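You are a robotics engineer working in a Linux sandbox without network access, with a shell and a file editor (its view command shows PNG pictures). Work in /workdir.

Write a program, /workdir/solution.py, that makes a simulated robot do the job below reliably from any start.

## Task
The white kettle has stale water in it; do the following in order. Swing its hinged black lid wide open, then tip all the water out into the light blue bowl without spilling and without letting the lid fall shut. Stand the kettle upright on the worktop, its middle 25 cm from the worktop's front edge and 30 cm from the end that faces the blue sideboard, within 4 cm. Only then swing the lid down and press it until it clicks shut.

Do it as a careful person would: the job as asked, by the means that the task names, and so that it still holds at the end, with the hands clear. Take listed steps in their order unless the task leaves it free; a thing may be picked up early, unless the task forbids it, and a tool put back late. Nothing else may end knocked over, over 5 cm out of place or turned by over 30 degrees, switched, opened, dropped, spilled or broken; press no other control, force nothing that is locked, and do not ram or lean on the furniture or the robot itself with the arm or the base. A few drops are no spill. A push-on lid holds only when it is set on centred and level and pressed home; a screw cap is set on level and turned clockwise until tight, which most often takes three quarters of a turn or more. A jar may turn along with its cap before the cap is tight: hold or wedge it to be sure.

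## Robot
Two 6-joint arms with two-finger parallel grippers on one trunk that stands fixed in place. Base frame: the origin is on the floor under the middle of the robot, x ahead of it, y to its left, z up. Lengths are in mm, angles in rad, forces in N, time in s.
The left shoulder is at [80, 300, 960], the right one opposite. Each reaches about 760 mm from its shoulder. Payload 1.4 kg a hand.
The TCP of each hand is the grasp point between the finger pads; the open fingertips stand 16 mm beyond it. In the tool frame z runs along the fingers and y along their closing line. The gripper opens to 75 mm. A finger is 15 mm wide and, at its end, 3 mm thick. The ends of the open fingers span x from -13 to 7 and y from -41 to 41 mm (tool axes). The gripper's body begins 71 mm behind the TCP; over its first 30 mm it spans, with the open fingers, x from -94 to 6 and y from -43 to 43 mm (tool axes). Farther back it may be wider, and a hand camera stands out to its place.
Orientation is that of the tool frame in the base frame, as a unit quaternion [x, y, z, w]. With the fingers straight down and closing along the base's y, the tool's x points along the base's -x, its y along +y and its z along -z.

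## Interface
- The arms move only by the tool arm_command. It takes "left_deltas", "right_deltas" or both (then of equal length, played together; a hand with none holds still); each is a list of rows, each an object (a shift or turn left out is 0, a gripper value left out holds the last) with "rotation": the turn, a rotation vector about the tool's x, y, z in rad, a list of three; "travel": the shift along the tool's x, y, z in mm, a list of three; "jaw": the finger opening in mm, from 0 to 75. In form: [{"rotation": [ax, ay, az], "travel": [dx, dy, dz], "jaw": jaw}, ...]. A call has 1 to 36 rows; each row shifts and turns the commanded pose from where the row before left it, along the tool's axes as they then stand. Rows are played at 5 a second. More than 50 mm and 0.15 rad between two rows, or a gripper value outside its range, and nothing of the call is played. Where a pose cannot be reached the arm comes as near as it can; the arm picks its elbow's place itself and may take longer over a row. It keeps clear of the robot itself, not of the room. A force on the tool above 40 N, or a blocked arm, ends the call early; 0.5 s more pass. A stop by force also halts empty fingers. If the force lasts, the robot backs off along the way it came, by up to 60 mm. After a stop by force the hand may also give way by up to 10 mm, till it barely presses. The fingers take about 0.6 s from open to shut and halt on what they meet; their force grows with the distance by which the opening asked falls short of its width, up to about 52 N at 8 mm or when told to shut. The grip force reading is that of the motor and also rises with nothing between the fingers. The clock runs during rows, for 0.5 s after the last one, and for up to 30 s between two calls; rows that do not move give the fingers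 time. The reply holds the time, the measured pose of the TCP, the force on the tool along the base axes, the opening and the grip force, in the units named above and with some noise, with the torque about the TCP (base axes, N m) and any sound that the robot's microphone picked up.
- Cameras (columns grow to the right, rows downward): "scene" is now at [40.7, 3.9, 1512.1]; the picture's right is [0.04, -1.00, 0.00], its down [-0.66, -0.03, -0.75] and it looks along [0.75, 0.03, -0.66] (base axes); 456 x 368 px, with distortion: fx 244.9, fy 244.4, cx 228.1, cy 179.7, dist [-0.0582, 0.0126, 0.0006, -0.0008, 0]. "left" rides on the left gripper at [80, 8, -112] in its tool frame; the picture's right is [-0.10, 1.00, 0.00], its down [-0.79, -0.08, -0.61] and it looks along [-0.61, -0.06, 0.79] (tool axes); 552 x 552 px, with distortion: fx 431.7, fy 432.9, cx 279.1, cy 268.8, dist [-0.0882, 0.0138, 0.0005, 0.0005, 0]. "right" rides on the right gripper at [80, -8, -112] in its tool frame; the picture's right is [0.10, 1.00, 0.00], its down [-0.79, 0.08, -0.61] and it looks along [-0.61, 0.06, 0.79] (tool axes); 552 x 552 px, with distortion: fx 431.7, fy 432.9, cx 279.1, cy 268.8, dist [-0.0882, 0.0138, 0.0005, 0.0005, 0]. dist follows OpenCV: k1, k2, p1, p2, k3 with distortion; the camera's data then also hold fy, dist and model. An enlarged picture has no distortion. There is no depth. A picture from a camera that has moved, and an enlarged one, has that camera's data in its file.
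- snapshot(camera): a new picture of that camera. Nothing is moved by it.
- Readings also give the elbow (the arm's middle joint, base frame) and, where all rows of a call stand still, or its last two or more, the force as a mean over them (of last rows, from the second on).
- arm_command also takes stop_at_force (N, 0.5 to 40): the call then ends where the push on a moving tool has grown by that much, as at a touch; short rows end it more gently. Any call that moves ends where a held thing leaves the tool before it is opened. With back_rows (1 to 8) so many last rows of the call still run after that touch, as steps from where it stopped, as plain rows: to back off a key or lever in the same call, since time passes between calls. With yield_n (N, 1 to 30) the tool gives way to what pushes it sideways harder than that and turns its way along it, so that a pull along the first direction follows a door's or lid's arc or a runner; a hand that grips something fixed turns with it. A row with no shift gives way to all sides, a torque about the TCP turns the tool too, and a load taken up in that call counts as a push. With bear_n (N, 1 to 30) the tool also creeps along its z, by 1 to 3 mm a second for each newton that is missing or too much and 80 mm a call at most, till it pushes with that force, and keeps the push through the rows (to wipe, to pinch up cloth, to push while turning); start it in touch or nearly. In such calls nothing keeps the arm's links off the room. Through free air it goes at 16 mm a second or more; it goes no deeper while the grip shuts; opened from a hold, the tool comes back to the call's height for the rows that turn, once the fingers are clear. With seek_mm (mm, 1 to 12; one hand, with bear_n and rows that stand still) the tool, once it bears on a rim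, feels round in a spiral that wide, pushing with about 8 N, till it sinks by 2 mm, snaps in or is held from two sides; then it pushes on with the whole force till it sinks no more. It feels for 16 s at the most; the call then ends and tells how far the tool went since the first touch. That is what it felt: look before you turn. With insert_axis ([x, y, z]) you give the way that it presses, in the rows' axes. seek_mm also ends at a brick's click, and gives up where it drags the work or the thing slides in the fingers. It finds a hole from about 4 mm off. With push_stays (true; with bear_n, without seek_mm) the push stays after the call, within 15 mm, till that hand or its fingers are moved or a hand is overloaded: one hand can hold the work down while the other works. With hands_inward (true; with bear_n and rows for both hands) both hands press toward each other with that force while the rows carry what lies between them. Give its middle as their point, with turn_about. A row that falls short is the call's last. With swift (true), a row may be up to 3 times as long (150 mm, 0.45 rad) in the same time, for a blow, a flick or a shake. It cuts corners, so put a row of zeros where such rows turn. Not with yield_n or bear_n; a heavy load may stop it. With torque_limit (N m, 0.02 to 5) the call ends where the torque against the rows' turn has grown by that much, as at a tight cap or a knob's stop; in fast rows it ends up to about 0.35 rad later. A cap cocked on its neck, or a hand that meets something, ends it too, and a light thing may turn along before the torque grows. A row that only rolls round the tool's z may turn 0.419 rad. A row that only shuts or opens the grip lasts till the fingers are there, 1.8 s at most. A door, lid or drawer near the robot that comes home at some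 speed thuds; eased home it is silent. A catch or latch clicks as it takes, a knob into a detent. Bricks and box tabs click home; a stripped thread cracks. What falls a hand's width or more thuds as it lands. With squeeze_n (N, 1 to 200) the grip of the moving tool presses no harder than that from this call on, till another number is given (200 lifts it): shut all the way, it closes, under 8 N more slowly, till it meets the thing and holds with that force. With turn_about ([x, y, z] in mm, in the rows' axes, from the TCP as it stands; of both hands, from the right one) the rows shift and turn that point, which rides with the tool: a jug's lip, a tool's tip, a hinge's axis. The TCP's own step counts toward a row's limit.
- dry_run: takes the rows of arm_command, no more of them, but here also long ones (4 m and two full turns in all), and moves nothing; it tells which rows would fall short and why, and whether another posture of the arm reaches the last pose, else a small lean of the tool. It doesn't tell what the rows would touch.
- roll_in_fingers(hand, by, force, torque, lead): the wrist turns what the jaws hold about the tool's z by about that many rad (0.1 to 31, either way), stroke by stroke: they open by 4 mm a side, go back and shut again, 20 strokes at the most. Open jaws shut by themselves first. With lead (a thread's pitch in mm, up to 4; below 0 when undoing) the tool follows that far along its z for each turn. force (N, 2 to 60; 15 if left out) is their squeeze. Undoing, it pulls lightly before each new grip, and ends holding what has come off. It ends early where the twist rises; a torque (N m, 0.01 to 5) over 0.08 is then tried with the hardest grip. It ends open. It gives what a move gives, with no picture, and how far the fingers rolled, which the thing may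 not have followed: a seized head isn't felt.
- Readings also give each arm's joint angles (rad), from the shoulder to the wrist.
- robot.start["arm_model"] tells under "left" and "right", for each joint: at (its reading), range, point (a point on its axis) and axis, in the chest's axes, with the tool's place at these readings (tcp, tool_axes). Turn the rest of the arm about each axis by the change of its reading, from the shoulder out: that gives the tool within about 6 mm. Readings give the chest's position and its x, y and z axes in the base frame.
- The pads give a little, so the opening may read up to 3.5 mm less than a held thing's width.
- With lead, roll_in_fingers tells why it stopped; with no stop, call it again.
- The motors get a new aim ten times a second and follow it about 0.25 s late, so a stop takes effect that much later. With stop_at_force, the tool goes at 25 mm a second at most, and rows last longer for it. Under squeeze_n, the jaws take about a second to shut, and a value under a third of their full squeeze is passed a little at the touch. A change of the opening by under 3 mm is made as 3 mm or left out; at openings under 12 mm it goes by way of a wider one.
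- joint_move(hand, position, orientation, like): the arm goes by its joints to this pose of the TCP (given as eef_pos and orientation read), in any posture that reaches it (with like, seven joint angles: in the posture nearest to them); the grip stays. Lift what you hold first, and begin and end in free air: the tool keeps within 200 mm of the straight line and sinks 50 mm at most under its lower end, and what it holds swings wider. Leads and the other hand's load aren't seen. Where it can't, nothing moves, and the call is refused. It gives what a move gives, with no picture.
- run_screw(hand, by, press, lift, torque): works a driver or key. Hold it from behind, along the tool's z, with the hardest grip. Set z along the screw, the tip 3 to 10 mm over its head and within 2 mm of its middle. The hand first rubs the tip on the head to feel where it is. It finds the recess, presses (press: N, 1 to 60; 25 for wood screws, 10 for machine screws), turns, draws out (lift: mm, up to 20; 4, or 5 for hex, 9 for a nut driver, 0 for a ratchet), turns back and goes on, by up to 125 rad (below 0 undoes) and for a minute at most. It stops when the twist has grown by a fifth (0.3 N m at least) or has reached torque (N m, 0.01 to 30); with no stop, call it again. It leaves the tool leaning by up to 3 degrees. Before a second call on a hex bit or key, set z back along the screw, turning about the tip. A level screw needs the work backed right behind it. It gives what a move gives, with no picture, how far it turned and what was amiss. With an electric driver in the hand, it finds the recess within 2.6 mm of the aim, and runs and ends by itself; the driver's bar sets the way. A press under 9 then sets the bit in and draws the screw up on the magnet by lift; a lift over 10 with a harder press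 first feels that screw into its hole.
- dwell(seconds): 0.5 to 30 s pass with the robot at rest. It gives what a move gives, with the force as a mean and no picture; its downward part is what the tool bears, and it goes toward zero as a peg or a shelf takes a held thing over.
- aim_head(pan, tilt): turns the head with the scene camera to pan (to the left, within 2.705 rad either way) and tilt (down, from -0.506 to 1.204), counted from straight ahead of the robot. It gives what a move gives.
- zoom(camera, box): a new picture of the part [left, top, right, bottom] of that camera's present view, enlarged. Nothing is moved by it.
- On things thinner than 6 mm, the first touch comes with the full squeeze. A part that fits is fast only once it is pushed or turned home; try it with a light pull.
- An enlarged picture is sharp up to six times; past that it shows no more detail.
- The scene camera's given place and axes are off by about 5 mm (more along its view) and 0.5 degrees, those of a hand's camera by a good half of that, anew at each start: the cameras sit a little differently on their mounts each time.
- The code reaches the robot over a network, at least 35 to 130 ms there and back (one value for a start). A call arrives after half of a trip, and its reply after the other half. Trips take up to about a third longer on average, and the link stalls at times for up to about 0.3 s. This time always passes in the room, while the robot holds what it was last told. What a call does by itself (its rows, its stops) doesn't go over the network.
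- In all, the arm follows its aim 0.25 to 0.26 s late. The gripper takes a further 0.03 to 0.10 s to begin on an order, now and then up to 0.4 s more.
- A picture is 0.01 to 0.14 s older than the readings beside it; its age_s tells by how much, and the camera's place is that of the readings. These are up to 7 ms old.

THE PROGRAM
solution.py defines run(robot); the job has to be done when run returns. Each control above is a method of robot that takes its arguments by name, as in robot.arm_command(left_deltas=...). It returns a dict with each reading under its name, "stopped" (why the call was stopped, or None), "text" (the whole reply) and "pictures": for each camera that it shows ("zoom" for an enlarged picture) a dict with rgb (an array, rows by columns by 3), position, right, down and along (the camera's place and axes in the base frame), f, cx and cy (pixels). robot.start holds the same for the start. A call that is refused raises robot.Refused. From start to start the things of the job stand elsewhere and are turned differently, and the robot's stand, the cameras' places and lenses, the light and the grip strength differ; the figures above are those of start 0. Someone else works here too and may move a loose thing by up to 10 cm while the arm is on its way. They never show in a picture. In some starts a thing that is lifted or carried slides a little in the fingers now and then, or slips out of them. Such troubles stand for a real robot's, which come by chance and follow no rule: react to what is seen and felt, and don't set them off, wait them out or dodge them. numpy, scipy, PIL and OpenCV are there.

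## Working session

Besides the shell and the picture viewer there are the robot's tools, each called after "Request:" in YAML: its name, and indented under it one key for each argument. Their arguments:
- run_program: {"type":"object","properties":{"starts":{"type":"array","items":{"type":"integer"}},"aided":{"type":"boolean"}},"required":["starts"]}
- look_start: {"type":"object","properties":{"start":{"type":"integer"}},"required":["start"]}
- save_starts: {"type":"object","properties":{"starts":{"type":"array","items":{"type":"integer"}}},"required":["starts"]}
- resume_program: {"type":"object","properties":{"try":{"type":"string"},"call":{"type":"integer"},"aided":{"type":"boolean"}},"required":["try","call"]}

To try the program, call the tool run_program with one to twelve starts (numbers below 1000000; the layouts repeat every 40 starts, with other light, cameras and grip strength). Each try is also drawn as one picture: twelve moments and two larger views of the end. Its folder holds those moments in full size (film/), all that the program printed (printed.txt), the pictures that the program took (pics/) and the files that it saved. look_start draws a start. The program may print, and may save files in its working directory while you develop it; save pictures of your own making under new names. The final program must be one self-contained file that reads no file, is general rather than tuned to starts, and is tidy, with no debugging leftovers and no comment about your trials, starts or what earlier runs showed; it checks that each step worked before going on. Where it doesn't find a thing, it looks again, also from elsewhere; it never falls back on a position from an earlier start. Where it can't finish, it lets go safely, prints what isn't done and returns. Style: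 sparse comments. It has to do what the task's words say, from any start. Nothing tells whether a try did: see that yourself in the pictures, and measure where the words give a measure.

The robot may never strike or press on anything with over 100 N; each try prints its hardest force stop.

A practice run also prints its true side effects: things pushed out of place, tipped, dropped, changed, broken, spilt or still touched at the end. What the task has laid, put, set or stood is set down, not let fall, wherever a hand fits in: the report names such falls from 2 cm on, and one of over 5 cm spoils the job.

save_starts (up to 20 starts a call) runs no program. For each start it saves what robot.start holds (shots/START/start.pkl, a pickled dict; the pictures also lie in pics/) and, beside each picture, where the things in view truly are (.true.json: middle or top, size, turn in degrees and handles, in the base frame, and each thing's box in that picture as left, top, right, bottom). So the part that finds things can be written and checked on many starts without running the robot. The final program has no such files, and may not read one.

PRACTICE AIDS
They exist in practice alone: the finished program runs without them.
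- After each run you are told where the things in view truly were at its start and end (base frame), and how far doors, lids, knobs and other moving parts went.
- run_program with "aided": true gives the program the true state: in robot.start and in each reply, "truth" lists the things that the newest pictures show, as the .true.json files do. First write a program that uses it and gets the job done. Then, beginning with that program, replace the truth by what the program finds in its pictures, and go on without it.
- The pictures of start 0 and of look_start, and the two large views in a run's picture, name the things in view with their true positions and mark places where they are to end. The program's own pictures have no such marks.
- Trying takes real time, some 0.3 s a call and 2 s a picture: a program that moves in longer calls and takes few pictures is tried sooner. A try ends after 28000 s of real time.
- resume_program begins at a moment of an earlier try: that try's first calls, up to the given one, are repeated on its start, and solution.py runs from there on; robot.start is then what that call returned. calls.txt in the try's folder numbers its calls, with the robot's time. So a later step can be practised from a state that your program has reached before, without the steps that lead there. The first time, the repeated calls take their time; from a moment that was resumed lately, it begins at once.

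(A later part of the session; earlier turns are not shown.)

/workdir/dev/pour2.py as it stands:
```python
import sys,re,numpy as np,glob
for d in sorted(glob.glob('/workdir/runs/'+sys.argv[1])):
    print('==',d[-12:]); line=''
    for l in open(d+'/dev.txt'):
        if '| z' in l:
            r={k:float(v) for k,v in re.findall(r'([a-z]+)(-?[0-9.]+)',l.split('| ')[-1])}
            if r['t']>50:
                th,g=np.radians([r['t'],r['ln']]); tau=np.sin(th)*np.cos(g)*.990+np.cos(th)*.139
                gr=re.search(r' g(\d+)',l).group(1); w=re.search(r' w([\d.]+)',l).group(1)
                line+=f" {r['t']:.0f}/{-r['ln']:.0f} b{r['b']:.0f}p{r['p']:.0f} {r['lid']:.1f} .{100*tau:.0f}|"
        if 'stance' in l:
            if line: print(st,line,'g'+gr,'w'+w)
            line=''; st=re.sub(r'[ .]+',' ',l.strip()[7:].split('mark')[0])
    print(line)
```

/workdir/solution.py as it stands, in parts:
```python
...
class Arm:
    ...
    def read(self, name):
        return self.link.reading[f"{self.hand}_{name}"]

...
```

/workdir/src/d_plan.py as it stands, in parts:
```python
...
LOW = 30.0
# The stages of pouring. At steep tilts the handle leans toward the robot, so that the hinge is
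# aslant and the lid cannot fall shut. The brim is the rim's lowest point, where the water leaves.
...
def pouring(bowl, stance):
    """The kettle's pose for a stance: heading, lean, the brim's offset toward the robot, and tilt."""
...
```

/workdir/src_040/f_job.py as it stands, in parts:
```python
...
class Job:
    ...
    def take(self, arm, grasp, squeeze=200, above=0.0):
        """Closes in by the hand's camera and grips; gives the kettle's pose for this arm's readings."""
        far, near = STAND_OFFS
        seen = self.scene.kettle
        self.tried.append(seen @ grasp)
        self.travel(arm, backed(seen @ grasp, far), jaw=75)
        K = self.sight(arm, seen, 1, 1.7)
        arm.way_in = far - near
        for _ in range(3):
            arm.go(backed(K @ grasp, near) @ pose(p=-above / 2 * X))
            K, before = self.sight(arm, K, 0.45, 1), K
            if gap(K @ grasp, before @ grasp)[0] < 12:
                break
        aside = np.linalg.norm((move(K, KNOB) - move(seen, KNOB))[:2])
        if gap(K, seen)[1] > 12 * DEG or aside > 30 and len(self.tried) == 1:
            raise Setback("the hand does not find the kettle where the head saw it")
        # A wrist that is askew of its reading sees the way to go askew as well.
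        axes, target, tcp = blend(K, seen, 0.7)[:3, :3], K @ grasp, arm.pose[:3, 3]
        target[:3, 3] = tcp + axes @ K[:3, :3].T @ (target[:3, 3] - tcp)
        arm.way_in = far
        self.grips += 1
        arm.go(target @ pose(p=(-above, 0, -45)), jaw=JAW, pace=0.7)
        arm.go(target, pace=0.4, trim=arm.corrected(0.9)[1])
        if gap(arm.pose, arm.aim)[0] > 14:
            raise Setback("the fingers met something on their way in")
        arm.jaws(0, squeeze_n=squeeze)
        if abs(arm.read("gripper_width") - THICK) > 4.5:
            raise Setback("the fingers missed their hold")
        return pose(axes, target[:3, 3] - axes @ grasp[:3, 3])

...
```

```bash
cd /workdir && python3 dev/pour2.py '051_start*' | sed 's/ g[0-9]* w[0-9.]*$//' | grep -v " 60 \]\| 48 \]"
```

```text
== 51_start1030
[90 21 4 72 ]   63/17 b19p10 80.9 .91| 65/18 b18p10 80.9 .91| 67/19 b18p9 80.9 .92| 69/19 b17p8 80.9 .92| 72/19 b16p8 80.9 .93|
[100 21 4 82 ]   73/19 b16p8 80.9 .94| 76/19 b16p8 80.9 .94| 78/20 b16p8 80.9 .94| 80/20 b15p8 80.9 .94| 82/21 b15p8 80.9 .93|
[110 21 4 91 ]   84/20 b15p8 80.8 .94| 86/20 b15p8 80.8 .94| 87/20 b15p8 80.8 .94| 89/20 b15p8 80.8 .93| 91/21 b15p8 80.8 .92|
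[120 22 4 100 ]   93/21 b15p9 80.8 .92| 95/23 b15p8 80.8 .90| 97/22 b15p9 80.8 .89| 99/23 b15p9 80.8 .88| 100/23 b15p9 80.9 .87|
[130 23 4 108 ]   102/22 b15p9 80.9 .87| 104/22 b14p8 80.9 .86| 106/22 b14p8 80.9 .84| 108/21 b13p8 80.9 .84|
[120 21 4 91 ]   106/21 b13p9 81.0 .85| 103/21 b14p8 81.0 .87| 100/21 b13p9 81.0 .89| 97/21 b13p9 81.0 .90| 94/20 b13p8 80.9 .92| 92/20 b13p9 80.9 .92|
[110 21 4 72 ]   89/20 b13p9 80.9 .93| 86/20 b13p8 80.9 .94| 83/20 b13p8 80.9 .94| 81/20 b12p8 80.9 .94| 78/20 b12p8 80.9 .94| 75/20 b12p8 80.9 .93| 72/19 b12p8 80.9 .93|

== 51_start3018
[65 21 4 72 ]   63/20 b20p15 81.0 .89| 66/21 b21p15 80.9 .90| 68/22 b21p15 80.9 .90| 72/22 b20p14 80.9 .92|
[70 21 4 82 ]   74/22 b21p15 80.8 .92| 77/21 b20p15 80.8 .93| 80/21 b21p15 80.8 .93| 82/21 b20p15 80.8 .93|
[80 21 4 91 ]   84/22 b21p15 80.8 .93| 86/22 b21p15 80.8 .93| 88/22 b20p15 80.8 .92| 90/22 b20p15 80.8 .92| 91/22 b21p15 80.8 .92|
[ 90 22 20 100 ]   93/23 b20p15 80.8 .90| 95/22 b20p15 80.8 .90| 96/23 b20p15 80.8 .89| 99/23 b20p15 80.8 .88| 100/23 b20p15 80.9 .87|
[115 33 20 108 ]   101/25 b20p15 80.9 .85| 102/25 b20p15 80.9 .85| 102/26 b20p15 80.9 .84| 103/27 b20p15 80.9 .83| 104/28 b20p15 81.0 .81| 105/29 b19p15 81.0 .80| 106/30 b19p16 81.0 .79| 106/32 b18p16 81.0 .77| 107/32 b18p16 81.0 .76| 108/34 b18p15 81.1 .74|
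[85 21 4 91 ]   106/32 b18p15 81.1 .77| 104/30 b18p15 81.1 .80| 103/30 b18p15 81.1 .80| 102/29 b18p15 81.1 .82| 101/27 b18p15 81.1 .84| 100/26 b18p15 81.0 .85| 99/25 b18p15 81.0 .86| 98/24 b18p16 81.0 .88| 96/23 b18p15 81.0 .89| 94/22 b18p15 81.0 .91| 93/21 b18p15 81.0 .92| 92/21 b18p15 80.9 .92|
[70 21 4 72 ]   90/20 b18p15 80.9 .93| 87/20 b18p15 80.9 .94| 85/21 b18p15 80.9 .93| 83/21 b18p16 80.9 .93| 80/20 b18p15 80.9 .94| 78/21 b18p15 80.9 .93| 75/21 b18p15 80.9 .93| 73/21 b18p15 80.9 .92|

== 51_start4034
[110 21 4 72 ]   62/18 b16p9 80.9 .90| 65/19 b16p9 80.9 .91| 67/21 b15p10 80.9 .91| 69/21 b15p10 80.9 .91| 72/22 b15p10 80.9 .92|
[120 21 4 82 ]   73/22 b15p10 80.9 .92| 75/21 b15p11 80.9 .93| 76/21 b15p11 80.9 .93| 78/21 b15p11 80.9 .93| 81/21 b15p12 80.9 .93|
[125 21 4 91 ]   82/21 b15p12 80.9 .93| 86/21 b15p12 80.9 .93| 88/22 b15p12 80.9 .92| 91/23 b16p13 80.9 .91|
[135 22 4 100 ]   94/23 b15p13 80.9 .90| 95/23 b16p13 80.9 .90| 99/25 b16p13 80.9 .86| 100/24 b16p13 80.9 .87|
[145 28 4 108 ]   102/25 b16p14 80.9 .85| 104/27 b17p14 80.9 .82| 106/27 b16p14 81.0 .81| 107/28 b16p14 81.0 .80| 108/29 b16p14 81.0 .78|
[130 21 4 91 ]   105/27 b16p14 81.1 .82| 103/26 b16p14 81.1 .84| 101/25 b15p14 81.0 .85| 99/24 b15p14 81.0 .87| 98/23 b15p14 81.0 .88| 96/21 b14p14 81.0 .90| 94/20 b14p14 81.0 .92| 92/19 b14p14 81.0 .93|
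[120 21 4 72 ]   90/19 b14p14 80.9 .94| 87/19 b14p13 80.9 .94| 84/20 b14p13 80.9 .94| 81/20 b14p13 80.9 .94| 79/19 b14p12 80.9 .95| 75/19 b14p12 80.9 .94| 73/19 b14p12 80.9 .94|

== 51_start5003
[75 21 20 72 ]   62/18 b12p8 80.9 .90| 64/17 b11p7 80.9 .91| 68/18 b10p7 80.9 .93| 71/19 b10p7 80.9 .93|
[80 21 4 82 ]   74/18 b9p7 80.9 .94| 76/19 b9p7 80.9 .94| 78/20 b9p7 80.9 .94| 81/20 b8p7 80.9 .94|
[85 21 20 91 ]   83/21 b8p7 80.9 .93| 86/21 b8p7 80.8 .93| 88/20 b8p7 80.8 .93| 91/21 b8p8 80.8 .92|
[ 90 22 20 100 ]   93/21 b8p8 80.8 .92| 95/21 b8p8 80.8 .91| 98/22 b8p8 80.8 .89| 99/23 b8p9 80.9 .88|
[115 23 20 108 ]   100/24 b8p9 80.9 .87| 101/24 b8p9 80.9 .86| 102/24 b8p9 80.9 .86| 103/24 b7p9 80.9 .85| 103/24 b7p9 80.9 .85| 104/25 b8p9 81.0 .84| 105/26 b8p9 81.0 .82| 105/25 b8p9 81.0 .83|
[90 21 20 91 ]   104/24 b8p8 81.0 .84| 102/23 b8p9 81.0 .86| 101/23 b8p8 81.0 .87| 99/23 b8p8 81.0 .88| 98/21 b8p9 81.0 .90| 96/21 b7p8 81.0 .90| 95/21 b8p8 80.9 .91| 94/20 b8p8 80.9 .92| 93/20 b8p8 80.9 .92|
[75 21 4 72 ]   90/20 b8p8 80.9 .93| 88/21 b8p8 80.9 .93| 86/21 b8p7 80.9 .93| 84/21 b8p7 80.9 .93| 81/22 b8p7 80.9 .93| 78/22 b9p7 80.9 .93| 76/22 b9p7 80.9 .92| 73/22 b9p7 80.9 .92|

== 51_start5038
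[75 21 4 72 ]   61/17 b16p9 81.0 .90| 64/16 b16p8 80.9 .92| 66/16 b15p8 80.9 .93| 68/17 b15p8 80.9 .93| 71/18 b14p8 80.9 .94|
[80 21 4 82 ]   73/19 b15p8 80.9 .94| 76/19 b14p8 80.9 .94| 79/20 b14p8 80.9 .94| 81/21 b14p8 80.9 .93|
[90 21 4 91 ]   83/20 b14p9 80.9 .94| 84/20 b13p8 80.9 .94| 86/20 b13p9 80.8 .94| 88/20 b13p9 80.8 .93| 90/21 b13p9 80.8 .92|
[100 22 20 100 ]   92/22 b13p9 80.8 .91| 94/23 b13p9 80.8 .90| 96/23 b13p9 80.9 .89| 98/22 b13p10 80.9 .89| 100/24 b13p10 80.9 .87|
[120 28 20 108 ]   101/25 b13p10 80.9 .85| 102/26 b13p10 80.9 .84| 103/27 b13p9 80.9 .83| 104/21 b7p9 81.0 .86| 104/21 b6p10 81.0 .86| 105/21 b6p9 81.0 .86| 106/22 b7p9 81.0 .84| 106/22 b6p9 81.0 .84|
[90 21 4 91 ]   105/22 b6p9 81.0 .85| 104/21 b6p9 81.0 .86| 102/20 b6p9 81.0 .88| 100/19 b5p9 81.0 .90| 99/19 b6p9 81.0 .90| 98/18 b5p9 81.0 .91| 97/18 b6p9 80.9 .92| 96/18 b6p9 80.9 .92| 94/18 b5p9 80.9 .93| 93/18 b5p9 80.9 .93| 92/18 b6p9 80.9 .94|
[80 21 4 72 ]   89/18 b6p9 80.9 .94| 86/18 b6p9 80.9 .95| 84/19 b6p9 80.9 .95| 81/19 b6p8 80.9 .95| 78/20 b5p8 80.9 .94| 75/21 b6p8 80.9 .93| 73/21 b6p8 80.8 .92|

== 51_start6007
[90 21 4 72 ]   62/18 b22p12 81.0 .90| 65/19 b22p12 80.9 .91| 68/19 b22p12 80.9 .92| 70/20 b22p12 80.9 .92| 72/21 b22p12 80.9 .92|
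[95 21 4 82 ]   75/21 b22p11 80.9 .93| 77/22 b22p12 80.9 .93| 80/22 b21p11 80.9 .93| 82/23 b21p11 80.9 .92|
[100 21 4 91 ]   85/23 b21p11 80.9 .92| 87/23 b22p11 80.8 .92| 89/22 b21p11 80.8 .92| 91/21 b19p11 80.8 .92|
[110 22 4 100 ]   93/21 b19p11 80.8 .92| 95/22 b18p11 80.8 .90| 97/23 b18p11 80.9 .89| 99/23 b18p11 80.9 .88| 100/23 b18p11 80.9 .87|
[115 33 4 108 ]   102/24 b18p11 80.9 .86| 103/25 b16p11 80.9 .84| 105/25 b14p11 80.9 .83| 106/28 b14p11 81.0 .80| 108/30 b14p11 81.0 .77|
[105 21 4 91 ]   106/28 b14p11 81.1 .80| 104/27 b14p11 81.1 .82| 102/26 b15p11 81.0 .84| 99/24 b14p11 81.0 .87| 96/23 b14p11 81.0 .89| 94/23 b15p11 81.0 .90| 91/21 b15p11 81.0 .92|
[95 21 4 72 ]   89/21 b14p11 80.9 .93| 86/21 b14p11 80.9 .93| 83/21 b14p11 80.9 .93| 80/21 b15p11 80.9 .93| 78/20 b14p11 80.9 .94| 75/20 b15p11 80.9 .93| 72/21 b15p11 80.9 .92|
```

```bash
cd /workdir && grep -v "^   #" runs/051_start6007/dev.txt | grep -n "LOOK\|sight\|Setback\|^[A-Z_]* " | cut -c1-200 | tail -40
```

```text
53:  watch K(600,-355,152 y-100 t20) lip-bowl [ -1.  -2. 308.] shares [0.69] ls 0.63 moved [ 1 -2 -3][-1 -1  0] | true (614,-354,152 y-100 t21) err [-16   0   0][0 0 1] lid 81.4
54:STAND_DOWN (648,131,0 y-120 t0) 
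55:  watch K(600,-205,149 y-107 t13) lip-bowl [  7. 125. 321.] shares [0.72] ls 0.61 moved [ 0 -2  2][0 0 0] | true (612,-203,149 y-107 t14) err [-14  -2   0][0 0 0] lid 81.5
56:  watch K(597,-52,146 y-113 t6) lip-bowl [  8. 254. 333.] shares [0.75] ls 0.67 moved [ 0 -1  0][0 0 0] | true (609,-50,146 y-113 t7) err [-12  -3   1][0 0 0] lid 81.7
57:  watch K(597,102,139 y-119 t1) lip-bowl [ 10. 381. 335.] shares [0.73] ls 0.72 moved [-1  1  0][0 0 1] | true (609,103,139 y-119 t1) err [-10  -2   0][0 1 0] lid 81.8
58:  watch K(646,134,32 y-120 t0) lip-bowl [ 60. 415. 228.] shares [0.69] ls 0.68 moved [-3  3 -2][0 0 0] | true (658,133,33 y-120 t1) err [-13  -1   0][1 0 1] lid 81.8
59:  watch K(649,133,17 y-120 t1) lip-bowl [ 62. 412. 213.] shares [0.76] ls 0.77 moved [0 0 0][0 0 0] | true (661,131,16 y-121 t1) err [-14  -1   2][1 0 1] lid 81.9
60:  find_bowl [ 624. -211.] score 0.53 [639.0, -210.0, 951.0]
61:LOOK K(648,132,0 y-120 t0) lid 82 shares [0.81, 0.81, 0.81] goal [668. 151.] off 58 ready 0.87 | true (660,132,0 y-120 t0) lid 81.8
62:CARRY 
63:TAKE_UP 
64:  sight shares [0.71, 0.68, 0.62] moved [ 29  -8 -18][ 1  2 -2]
65:  sight shares [0.7, 0.7, 0.66] moved [1 6 4][0 0 0]
66:Setback: the hand does not find the kettle where the head saw it.
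67:  find_bowl [ 625. -211.] score 0.53 [639.0, -210.0, 951.0]
68:LOOK K(648,132,0 y-120 t0) lid 82 shares [0.82, 0.81, 0.81] goal [668. 151.] off 59 ready 0.85 | true (660,132,0 y-120 t0) lid 81.8
69:CARRY 
70:TAKE_UP 
71:  sight shares [0.75, 0.74, 0.73] moved [ 31  -7 -18][ 2  2 -2]
72:  sight shares [0.77, 0.76, 0.75] moved [2 5 4][0 0 0]
73:  watch K(651,129,-1 y-119 t0) lip-bowl [ 64. 409. 195.] shares [0.76] ls 0.79 moved [ 1 -2 -1][0 0 2] | true (661,131,0 y-119 t0) err [-10  -2  -1][0 0 0] lid 82.0
74:  watch K(651,128,20 y-119 t1) lip-bowl [ 65. 407. 217.] shares [0.68] ls 0.68 moved [-1 -1 -3][0 0 0] | true (660,130,18 y-120 t2) err [-15  -2   4][ 0 -1  1] lid 81.8
75:  find_bowl [ 624. -212.] score 0.88 [639.0, -210.0, 951.0]
76:STAND_DOWN (673,166,0 y-110 t0) 
77:  watch K(650,130,19 y-119 t1) lip-bowl [ 68. 408. 215.] shares [0.7] ls 0.70 moved [ 2  0 -2][0 1 0] | true (660,130,18 y-120 t2) err [-13  -1   3][ 0 -1  1] lid 81.8
78:  watch K(674,168,40 y-111 t1) lip-bowl [ 77. 455. 235.] shares [0.67] ls 0.67 moved [ 3  3 -2][ 0  0 -1] | true (681,168,41 y-111 t1) err [-8 -1 -1][0 0 0] lid 81.8
79:  watch K(674,170,20 y-110 t0) lip-bowl [ 76. 457. 216.] shares [0.65] ls 0.64 moved [0 4 0][0 0 0] | true (681,170,22 y-110 t1) err [-9 -1  0][ 0 -1  0] lid 81.8
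80:  find_bowl [ 624. -211.] score 0.53 [639.0, -210.0, 951.0]
81:LOOK K(665,170,0 y-109 t0) lid 82 shares [0.83, 0.83, 0.83] goal [668. 151.] off 19 ready 0.03 | true (679,170,0 y-109 t0) lid 81.9
82:SHUT_LID 
83:  sight shares [0.84, 0.79, 0.77] moved [ 27  -5 -16][ 2  2 -1]
84:  sight shares [0.79, 0.79, 0.78] moved [4 4 3][0 1 0]
85:Setback: the hand does not find the kettle where the head saw it.
86:  find_bowl [ 624. -211.] score 0.53 [639.0, -210.0, 951.0]
87:LOOK K(665,170,0 y-109 t0) lid 82 shares [0.83, 0.83, 0.83] goal [668. 151.] off 19 ready 0.03 | true (679,170,0 y-109 t0) lid 81.9
88:SHUT_LID 
89:  sight shares [0.8, 0.78, 0.73] moved [ 29  -5 -12][2 0 0]
90:  sight shares [0.74, 0.74, 0.74] moved [3 6 2][0 0 0]
91:  find_bowl [ 625. -212.] score 0.53 [639.0, -210.0, 951.0]
92:LOOK K(671,168,0 y-110 t0) lid 0 shares [0.85, 0.84, 0.61] goal [668. 151.] off 17 ready -0.17 | true (685,168,0 y-110 t0) lid -0.0
```

```bash
cd /workdir && cat src/c_vis.py
```

```text
# ---------------------------------------------------------------- seeing

Fit = namedtuple("Fit", "share lid_share kettle")


def project(pic, pts):
    d = pts - np.asarray(pic["position"])
    depth = np.maximum(d @ pic["along"], 1.0)
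    x, y = d @ pic["right"] / depth, d @ pic["down"] / depth
    if pic.get("dist") is not None:
        k1, k2, p1, p2, k3 = pic["dist"]
        r2 = x * x + y * y
        g = 1 + r2 * (k1 + r2 * (k2 + r2 * k3))
        x, y = x * g + 2 * p1 * x * y + p2 * (r2 + 2 * x * x), y * g + p1 * (r2 + 2 * y * y) + 2 * p2 * x * y
    return np.stack([pic["f"] * x + pic["cx"], pic.get("fy", pic["f"]) * y + pic["cy"]], -1)


def sample(image, uv):
    return map_coordinates(image, [uv[..., 1], uv[..., 0]], order=1, cval=np.nan)


def masked(pic, image):
    return np.where(pic["hidden"], np.nan, image) if "hidden" in pic else image


def blurred(pic):
    return cv2.GaussianBlur(pic["rgb"].astype(np.float32), (0, 0), 0.8)


def lightness(pic):
    return masked(pic, np.log(blurred(pic).max(2) + 25))


def hide(pic, centres, radii):
    """Marks what these balls cover in the picture as not to be used."""
    mask = pic.get("hidden", np.zeros(pic["rgb"].shape[:2], bool)).astype(np.uint8)
    depths = (centres - pic["position"]) @ pic["along"]
    for (u, v), radius, depth in zip(project(pic, centres), radii, depths):
        if depth > 100 and max(abs(u), abs(v)) < 5000:
            cv2.circle(mask, (int(u), int(v)), int(pic["f"] * radius / depth), 1, -1)
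    pic["hidden"] = mask > 0


def hide_fingers(pic, tool, opening):
    mask = np.zeros(pic["rgb"].shape[:2], np.uint8)
    finger = np.array([[x, opening / 2 + y, z] for z, back, out in ((16, -9, 3), (-10, -26, 11), (-62, -80, 28))
                       for x in (back, 7) for y in (0, out)])
    body = np.array(list(itertools.product((-94, 7), (-70, 70), (-68, -110))))
    for corners in (finger, finger * [1, -1, 1], body):
        uv = np.clip(project(pic, move(tool, corners)), -2000, 2000)
        cv2.fillConvexPoly(mask, cv2.convexHull(uv.astype(np.int32)), 1)
    pic["hidden"] = cv2.dilate(mask, np.ones((17, 17), np.uint8)) > 0


def find_fingers(pic, tool, opening):
    """How well the fingertips are seen, and how far the hand's camera sits off its given place (tool axes)."""
    edge = rounded(FINGER_EDGE, 1.5, 0.3) + opening / 2 * Y
    pts = np.array([edge, edge[::-1] * [1, -1, 1]])
    n = unit(np.gradient(project(pic, move(tool, pts)), axis=1)[..., ::-1] * [-1, 1])
    image, off = blurred(pic).max(2), np.zeros(3)
    for step, band in ((2, 4), (0.7, 1.5), (0.25, 1)):
        offs = off + step * np.array(list(itertools.product(range(-5, 6), repeat=3)))
        uv = project(pic, move(tool, pts - offs[:, None, None]))
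        scores = np.tanh(np.nan_to_num(sample(image, uv + band * n) - sample(image, uv - band * n)) / 50).mean((1, 2))
        off = offs[np.argmax(scores)]
    return scores.max(), off


def mean_seen(values, axis=-1):
    """Mean in which unseen samples count for a little less than nothing was found there."""
    seen = np.isfinite(values)
    return np.nansum(values, axis) / (0.7 * seen.sum(axis) + 0.3 * seen.shape[axis])


def flat_grid(xs, ys):
    return np.stack(np.meshgrid(xs, ys, [TOP], indexing="ij"), -1).reshape(-1, 3)


def find_worktop(pic):
    """The frame of the worktop's front corner by the sideboard (x to the back, y off its end), and its score."""
    light = lightness(pic)

    def drop(pts, outward, scale):
        step = sample(light, project(pic, pts - 4 * outward)) - sample(light, project(pic, pts + 4 * outward))
        return np.tanh(step / scale)

    along = np.arange(-350, 330, 6.0)[:, None]
    xs, slants = np.arange(330, 640, 1.0), np.arange(-8, 8.1, 0.5) * DEG
    fronts = []
    for back in level(slants):
        edge = xs[:, None, None] * X + along * np.cross(Z, back) + TOP * Z
        fronts.append(mean_seen(drop(edge, -back, 0.15) + drop(edge - SLAB * Z, -back, 0.15)) / 2)
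    i, j = np.unravel_index(np.argmax(fronts), np.shape(fronts))
    front = pose(rot(Z, slants[i]), (xs[j], 0, TOP))
    middle = move(front, flat_grid(range(10, 200, 10), range(-150, 250, 10)) - TOP * Z)
    ys, outward = np.arange(200, 700, 1.0), front[:3, 1]
    edge = move(front, ys[:, None, None] * Y + np.arange(10, 330, 5.0)[:, None] * X)
    shade = sample(light, project(pic, edge - 8 * outward)) - np.nanmedian(sample(light, project(pic, middle)))
    ends = mean_seen(drop(edge, outward, 0.4) * (abs(shade) < 0.45))
    return front @ pose(p=(BEVEL, ys[np.argmax(ends)] - BEVEL, 0)), min(fronts[i][j], ends.max())


def blueness(pic):
    """Near 1 on the bowl's light blue, near 0 on everything else."""
    rgb = blurred(pic) + 4
    grey = rgb[rgb.min(2) > np.percentile(rgb.min(2), 55)]
    r, g, b = np.moveaxis(np.log(rgb / np.median(grey, axis=0)), -1, 0)
    blue = np.clip((b - r) / 0.3, 0, 1)
    return masked(pic, blue * np.clip(((g - r) / np.maximum(b - r, 0.1) - 0.4) / 0.15, 0, 1) * np.clip((g + 1.0) / 0.3, 0, 1))


def bowl_outline(place, eye):
    out = level(np.arange(72) * 5 * DEG)
    rim = BOWL[-1, 0] * out + BOWL[-1, 1] * Z
    far = (out * unit(eye - place - rim)).sum(1) < 0.1
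    pts, normals = contour(BOWL_SHELL, eye - place)
    return np.vstack([rim[far], pts]), np.vstack([out[far], normals])


def find_bowl(pic, places):
    """The best of the places for the bowl, refined, and how well it fits (0 to 1)."""
    blue, eye = blueness(pic), np.asarray(pic["position"])
    disc = revolved(np.array([[20, 82], [50, 82], [75, 82.0]]), 17).reshape(-1, 3)
    place = places[np.argmax(mean_seen(sample(blue, project(pic, places[:, None] + disc))))]
    for reach, step, band in ((36, 4, 8), (6, 1, 3)):
        pts, normals = bowl_outline(place, eye)
        offsets = np.arange(-reach, reach + 1, step)
        near = flat_grid(place[0] + offsets, place[1] + offsets)
        inner, outer = (sample(blue, project(pic, near[:, None] + pts + s * band * normals)) for s in (-1, 1))
        scores = mean_seen(inner - outer)
        place = near[np.argmax(scores)]
    return place, scores.max()


def kettle_spots(pic, places, count=3):
    """The places that look most like a white body between a dark top and a dark foot."""
    light = lightness(pic)
    light = np.clip((light - np.nanpercentile(light, 75) + 0.55) / 0.35, -1, 1)
    toward = np.arctan2(*(np.asarray(pic["position"]) - places).T[1::-1])[:, None]

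    def shade(radius, height, spread):
        pts = places[:, None] + radius * level(toward + np.linspace(-spread, spread, 11)) + height * Z
        return mean_seen(sample(light, project(pic, pts)))

    white = shade(66, 160, 1) + shade(71, 100, 1) + shade(77, 45, 1) + shade(98, 0, 1)
    scores = white / 2 - shade(42, 200, 2.8) - shade(20, 200, 2.8) - shade(78, 7, 1)
    spots = []
    for _ in range(count):
        spots.append(places[np.argmax(scores)])
        scores[np.linalg.norm(places - spots[-1], axis=1) < 60] = -9
    return spots


def contrast(image, pic, pts, normals, offsets, band):
    inner, outer = (sample(image, project(pic, offsets[:, None] + pts + s * band * normals)) for s in (-1, 1))
    return mean_seen(np.clip(outer - inner, -0.5, 0.5))


def guess_kettle(pic, spot):
    """Coarse poses and lid angles for a kettle near the spot, the likeliest first."""
    image, guesses = lightness(pic), []
    offsets = flat_grid(range(-20, 21, 4), range(-20, 21, 4)) - TOP * Z
    for yaw, lid in itertools.product(np.arange(24) * 15 * DEG, (0, OPEN)):
        K = standing(*spot[:2], yaw)
        pts, normals, _, _ = outline(K, lid, pic["position"])
        scores = contrast(image, pic, move(K, pts), normals @ K[:3, :3].T, offsets, 5) * len(pts) ** 0.3
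        guesses.append((scores.max(), shifted(K, offsets[np.argmax(scores)]), lid))
    return [guess[1:] for guess in sorted(guesses, key=lambda guess: -guess[0])]


def find_edges(image, uv, n, reach):
    """The offset along n of the best dark-to-light edge at each point, and its strength."""
    s = np.arange(-reach - 2, reach + 2.1, 0.5)
    v = sample(image, uv[:, None] + n[:, None] * s[:, None])
    s, rows = s[3:-3], np.arange(len(uv))
    rise = np.nan_to_num(v[:, 6:] - v[:, :-6])
    best = np.argmax(np.minimum(rise, 0.5 + 0.3 * rise) * (1 - 0.4 * (s / reach) ** 2), axis=1)
    slope = np.nan_to_num(np.exp(v[:, 5:-1]) - np.exp(v[:, 1:-5]))
    near = abs(np.arange(len(s)) - best[:, None]) <= 3
    peak = np.clip(np.argmax(np.where(near, slope, -1), axis=1), 1, len(s) - 2)
    a, b, c = (slope[rows, peak + i] for i in (-1, 0, 1))
    return s[peak] + 0.5 * np.clip(0.5 * (a - c) / np.minimum(a - 2 * b + c, -1e-6), -1, 1), rise[rows, best]


def match_outline(image, uv, n, search):
    """Offsets that shift, turn and scale an outline in the picture onto dark-to-light edges."""
    rarity = ((n @ n.T > 0.95).sum(1) + 3.0) ** -0.6
    g = np.arange(-search, search + 1, 3.0)
    shifts, spokes = np.stack(np.meshgrid(g, g), -1).reshape(-1, 1, 2), uv - uv.mean(0)
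    best = (-np.inf, 0 * uv)
    for turn, scale in itertools.product(np.linspace(-1, 1, 5) * search / 600, np.linspace(-1, 1, 5) * search / 600):
        offsets = shifts + turn * spokes[:, ::-1] * [1, -1] + scale * spokes
        rise = sample(image, uv + offsets + 3 * n) - sample(image, uv + offsets - 3 * n)
        scores = np.clip(np.nan_to_num(rise), -0.6, 0.6) @ rarity
        best = max(best, (scores.max(), offsets[np.argmax(scores)]), key=lambda match: match[0])
    return best[1]


def fit_kettle(pic, K0, lid, spread, about, search=0):
    """Refines a pose on the picture's edges; tells what share of the outline, and of the lid's, was found.

    spread tells how far off the guess may be, in shift and in turn about the given point.
    search is how many pixels the whole outline may be off in the picture.
    """
    image, x = lightness(pic), np.zeros(6)

    def placed(y):
        R = rot(y[3:] * spread[3:], 1)
        return pose(R, about - R @ about + y[:3] * spread[:3]) @ K0

    for reach in (12, 8, 5, 3, 3):
        K = placed(x)
        pts, normals, tangents, names = outline(K, lid, pic["position"])
        uv = project(pic, move(K, pts))
        n = unit((project(pic, move(K, pts + tangents)) - uv)[:, ::-1] * [1, -1])
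        n *= np.sign(((project(pic, move(K, pts + normals)) - uv) * n).sum(1, keepdims=True))
        offsets = match_outline(image, uv, n, search) if search and reach == 12 else 0 * uv
        d, strength = find_edges(image, uv + offsets, n, reach)
        target, weight = uv + offsets + n * d[:, None], np.clip((strength - 0.12) / 0.3, 0, 1)

        def misses(y):
            return ((project(pic, move(placed(y), pts)) - target) * n).sum(1)

        for i in range(6):
            r = misses(x)
            J = np.column_stack([(misses(x + e * 1e-3) - r) / 1e-3 for e in np.eye(6)])
            w = weight / (1 + (r / (reach / 4 + (abs(offsets).max() + reach) / 4 ** i)) ** 2) ** 2 / 9
            x = x - np.linalg.solve(J.T @ (J * w[:, None]) + np.eye(6), J.T @ (w * r) + x)
    found, seen = (abs(misses(x)) < 2) & (weight > 0.3), np.isfinite(sample(image, uv))
    hinged = np.isin(names, ("lid", "knob"))
    return Fit(found.sum() / (seen.sum() + 10), found[hinged].sum() / (seen[hinged].sum() + 10), placed(x))


def best_fit(fits):
    return max(fits, key=lambda fit: fit.share)
```

```bash
cd /workdir && python3 - <<'EOF'
p='src/d_plan.py'; s=open(p).read()
old=s[s.index("# The stages of pouring."):s.index("TILTS = ")]
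new='''# The stages of pouring. At steep tilts the handle leans toward the robot: enough to set the hinge
# aslant, so that the lid stays open, but not so much that the handle rolls in the fingers.
# The brim is the rim's lowest point, where the water leaves.
'''
s=s.replace(old,new); open(p,'w').write(s)
p='src/f_job.py'; s=open(p).read()
s=s.replace("or aside > 30 and len(self.tried) == 1","or aside > 40 and len(self.tried) == 1"); open(p,'w').write(s)
EOF
diff -r src_040 src; python3 dev/planerr.py 15 15 > /tmp/a.txt & python3 dev/planerr.py -15 -15 > /tmp/b.txt; wait; cut -c1-260 /tmp/a.txt /tmp/b.txt; ./mk.sh final; cp solution.py dev/solution_052.py
```

```text
diff -r src_040/d_plan.py src/d_plan.py
7,8c7,9
< # The stages of pouring. At steep tilts the handle leans toward the robot, so that the hinge is
< # aslant and the lid cannot fall shut. The brim is the rim's lowest point, where the water leaves.
---
> # The stages of pouring. At steep tilts the handle leans toward the robot: enough to set the hinge
> # aslant, so that the lid stays open, but not so much that the handle rolls in the fingers.
> # The brim is the rim's lowest point, where the water leaves.
10c11,12
< LEANS = np.array([0, 0, 3, 19, 27, 29, 29, 27, 23]) * DEG
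---
> LEANS = np.array([0, 3, 10, 18, 21, 21, 21, 22, 23]) * DEG
> LEAN_LEEWAY = np.array([5, 5, 5, 3, 2, 2, 2, 3, 5]) * DEG
190,192c192,194
<         heading, lean, aside = np.array(list(itertools.product(np.arange(35, 151, 5) * DEG,
<                                                                np.arange(-5, 11, 5) * DEG, (-1, 0, 1, 2)))).T
<         stances = np.array([np.c_[heading, LEANS[i] + lean, 4 + BRIM_LEEWAY[i] * aside, TILTS[i] + 0 * lean] for i in stages])
---
>         heading, lean, aside = np.array(list(itertools.product(np.arange(35, 151, 5) * DEG, *[(-1, 0, 1, 2)] * 2))).T
>         stances = np.array([np.c_[heading, LEANS[i] + LEAN_LEEWAY[i] * lean, 4 + BRIM_LEEWAY[i] * aside, TILTS[i] + 0 * lean]
>                             for i in stages])
196c198
<         costs = abs(lean) / (25 * DEG) + aside ** 2 / 8 + 3 * (0.9 - marks).clip(0) ** 2 + 2 * (0.7 - room).clip(0) ** 2
---
>         costs = abs(lean) / 5 + aside ** 2 / 8 + 3 * (0.9 - marks).clip(0) ** 2 + 2 * (0.7 - room).clip(0) ** 2
diff -r src_040/f_job.py src/f_job.py
149c149
<         if gap(K, seen)[1] > 12 * DEG or aside > 30 and len(self.tried) == 1:
---
>         if gap(K, seen)[1] > 12 * DEG or aside > 40 and len(self.tried) == 1:
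10 K(731,125,-174) B[ 600. -237.] g[745. 165.] | CARRY l(671,125,-110) w1.2 ready 0.9 lid#0 pour [0.9 0.9 0.8 0.7] M[1.4 1.2 2.1 2.7 3.  2.5 1.7 1.  0.8] a[4. 4. 4.] down (605,165,-120) [0.7 0.7] l (741,184,-115) w1.0 off 20 lid#8 0.6 !! 
25 K(715,181,-178) B[ 737. -138.] g[745. 215.] | CARRY l(625,121,-130) w1.4 ready 1.0 lid#0 pour [0.8 0.8 0.5 0.4] M[1.2 0.8 0.9 1.2 0.9 0.8 0.7 0.8 0.5] a[ 4.  4. 20.] down (605,155,-120) [0.8 0.8] l (745,232,-110) w1.0 off 17 lid#8 0.7 !! 
done [15. 15.  0.]
10 K(701,95,-174) B[ 570. -267.] g[715. 135.] | CARRY l(671,95,-120) w1.2 ready 0.9 lid#0 pour [0.8 0.8 0.8 0.7] M[2.  1.8 2.5 3.1 3.4 2.6 1.7 1.  0.8] a[4. 4. 4.] down (675,115,-120) [0.8 0.7] l (723,148,-120) w0.8 off 16 lid#6 0.8 !! 
done [-15. -15.   0.]
1281 solution.py
```

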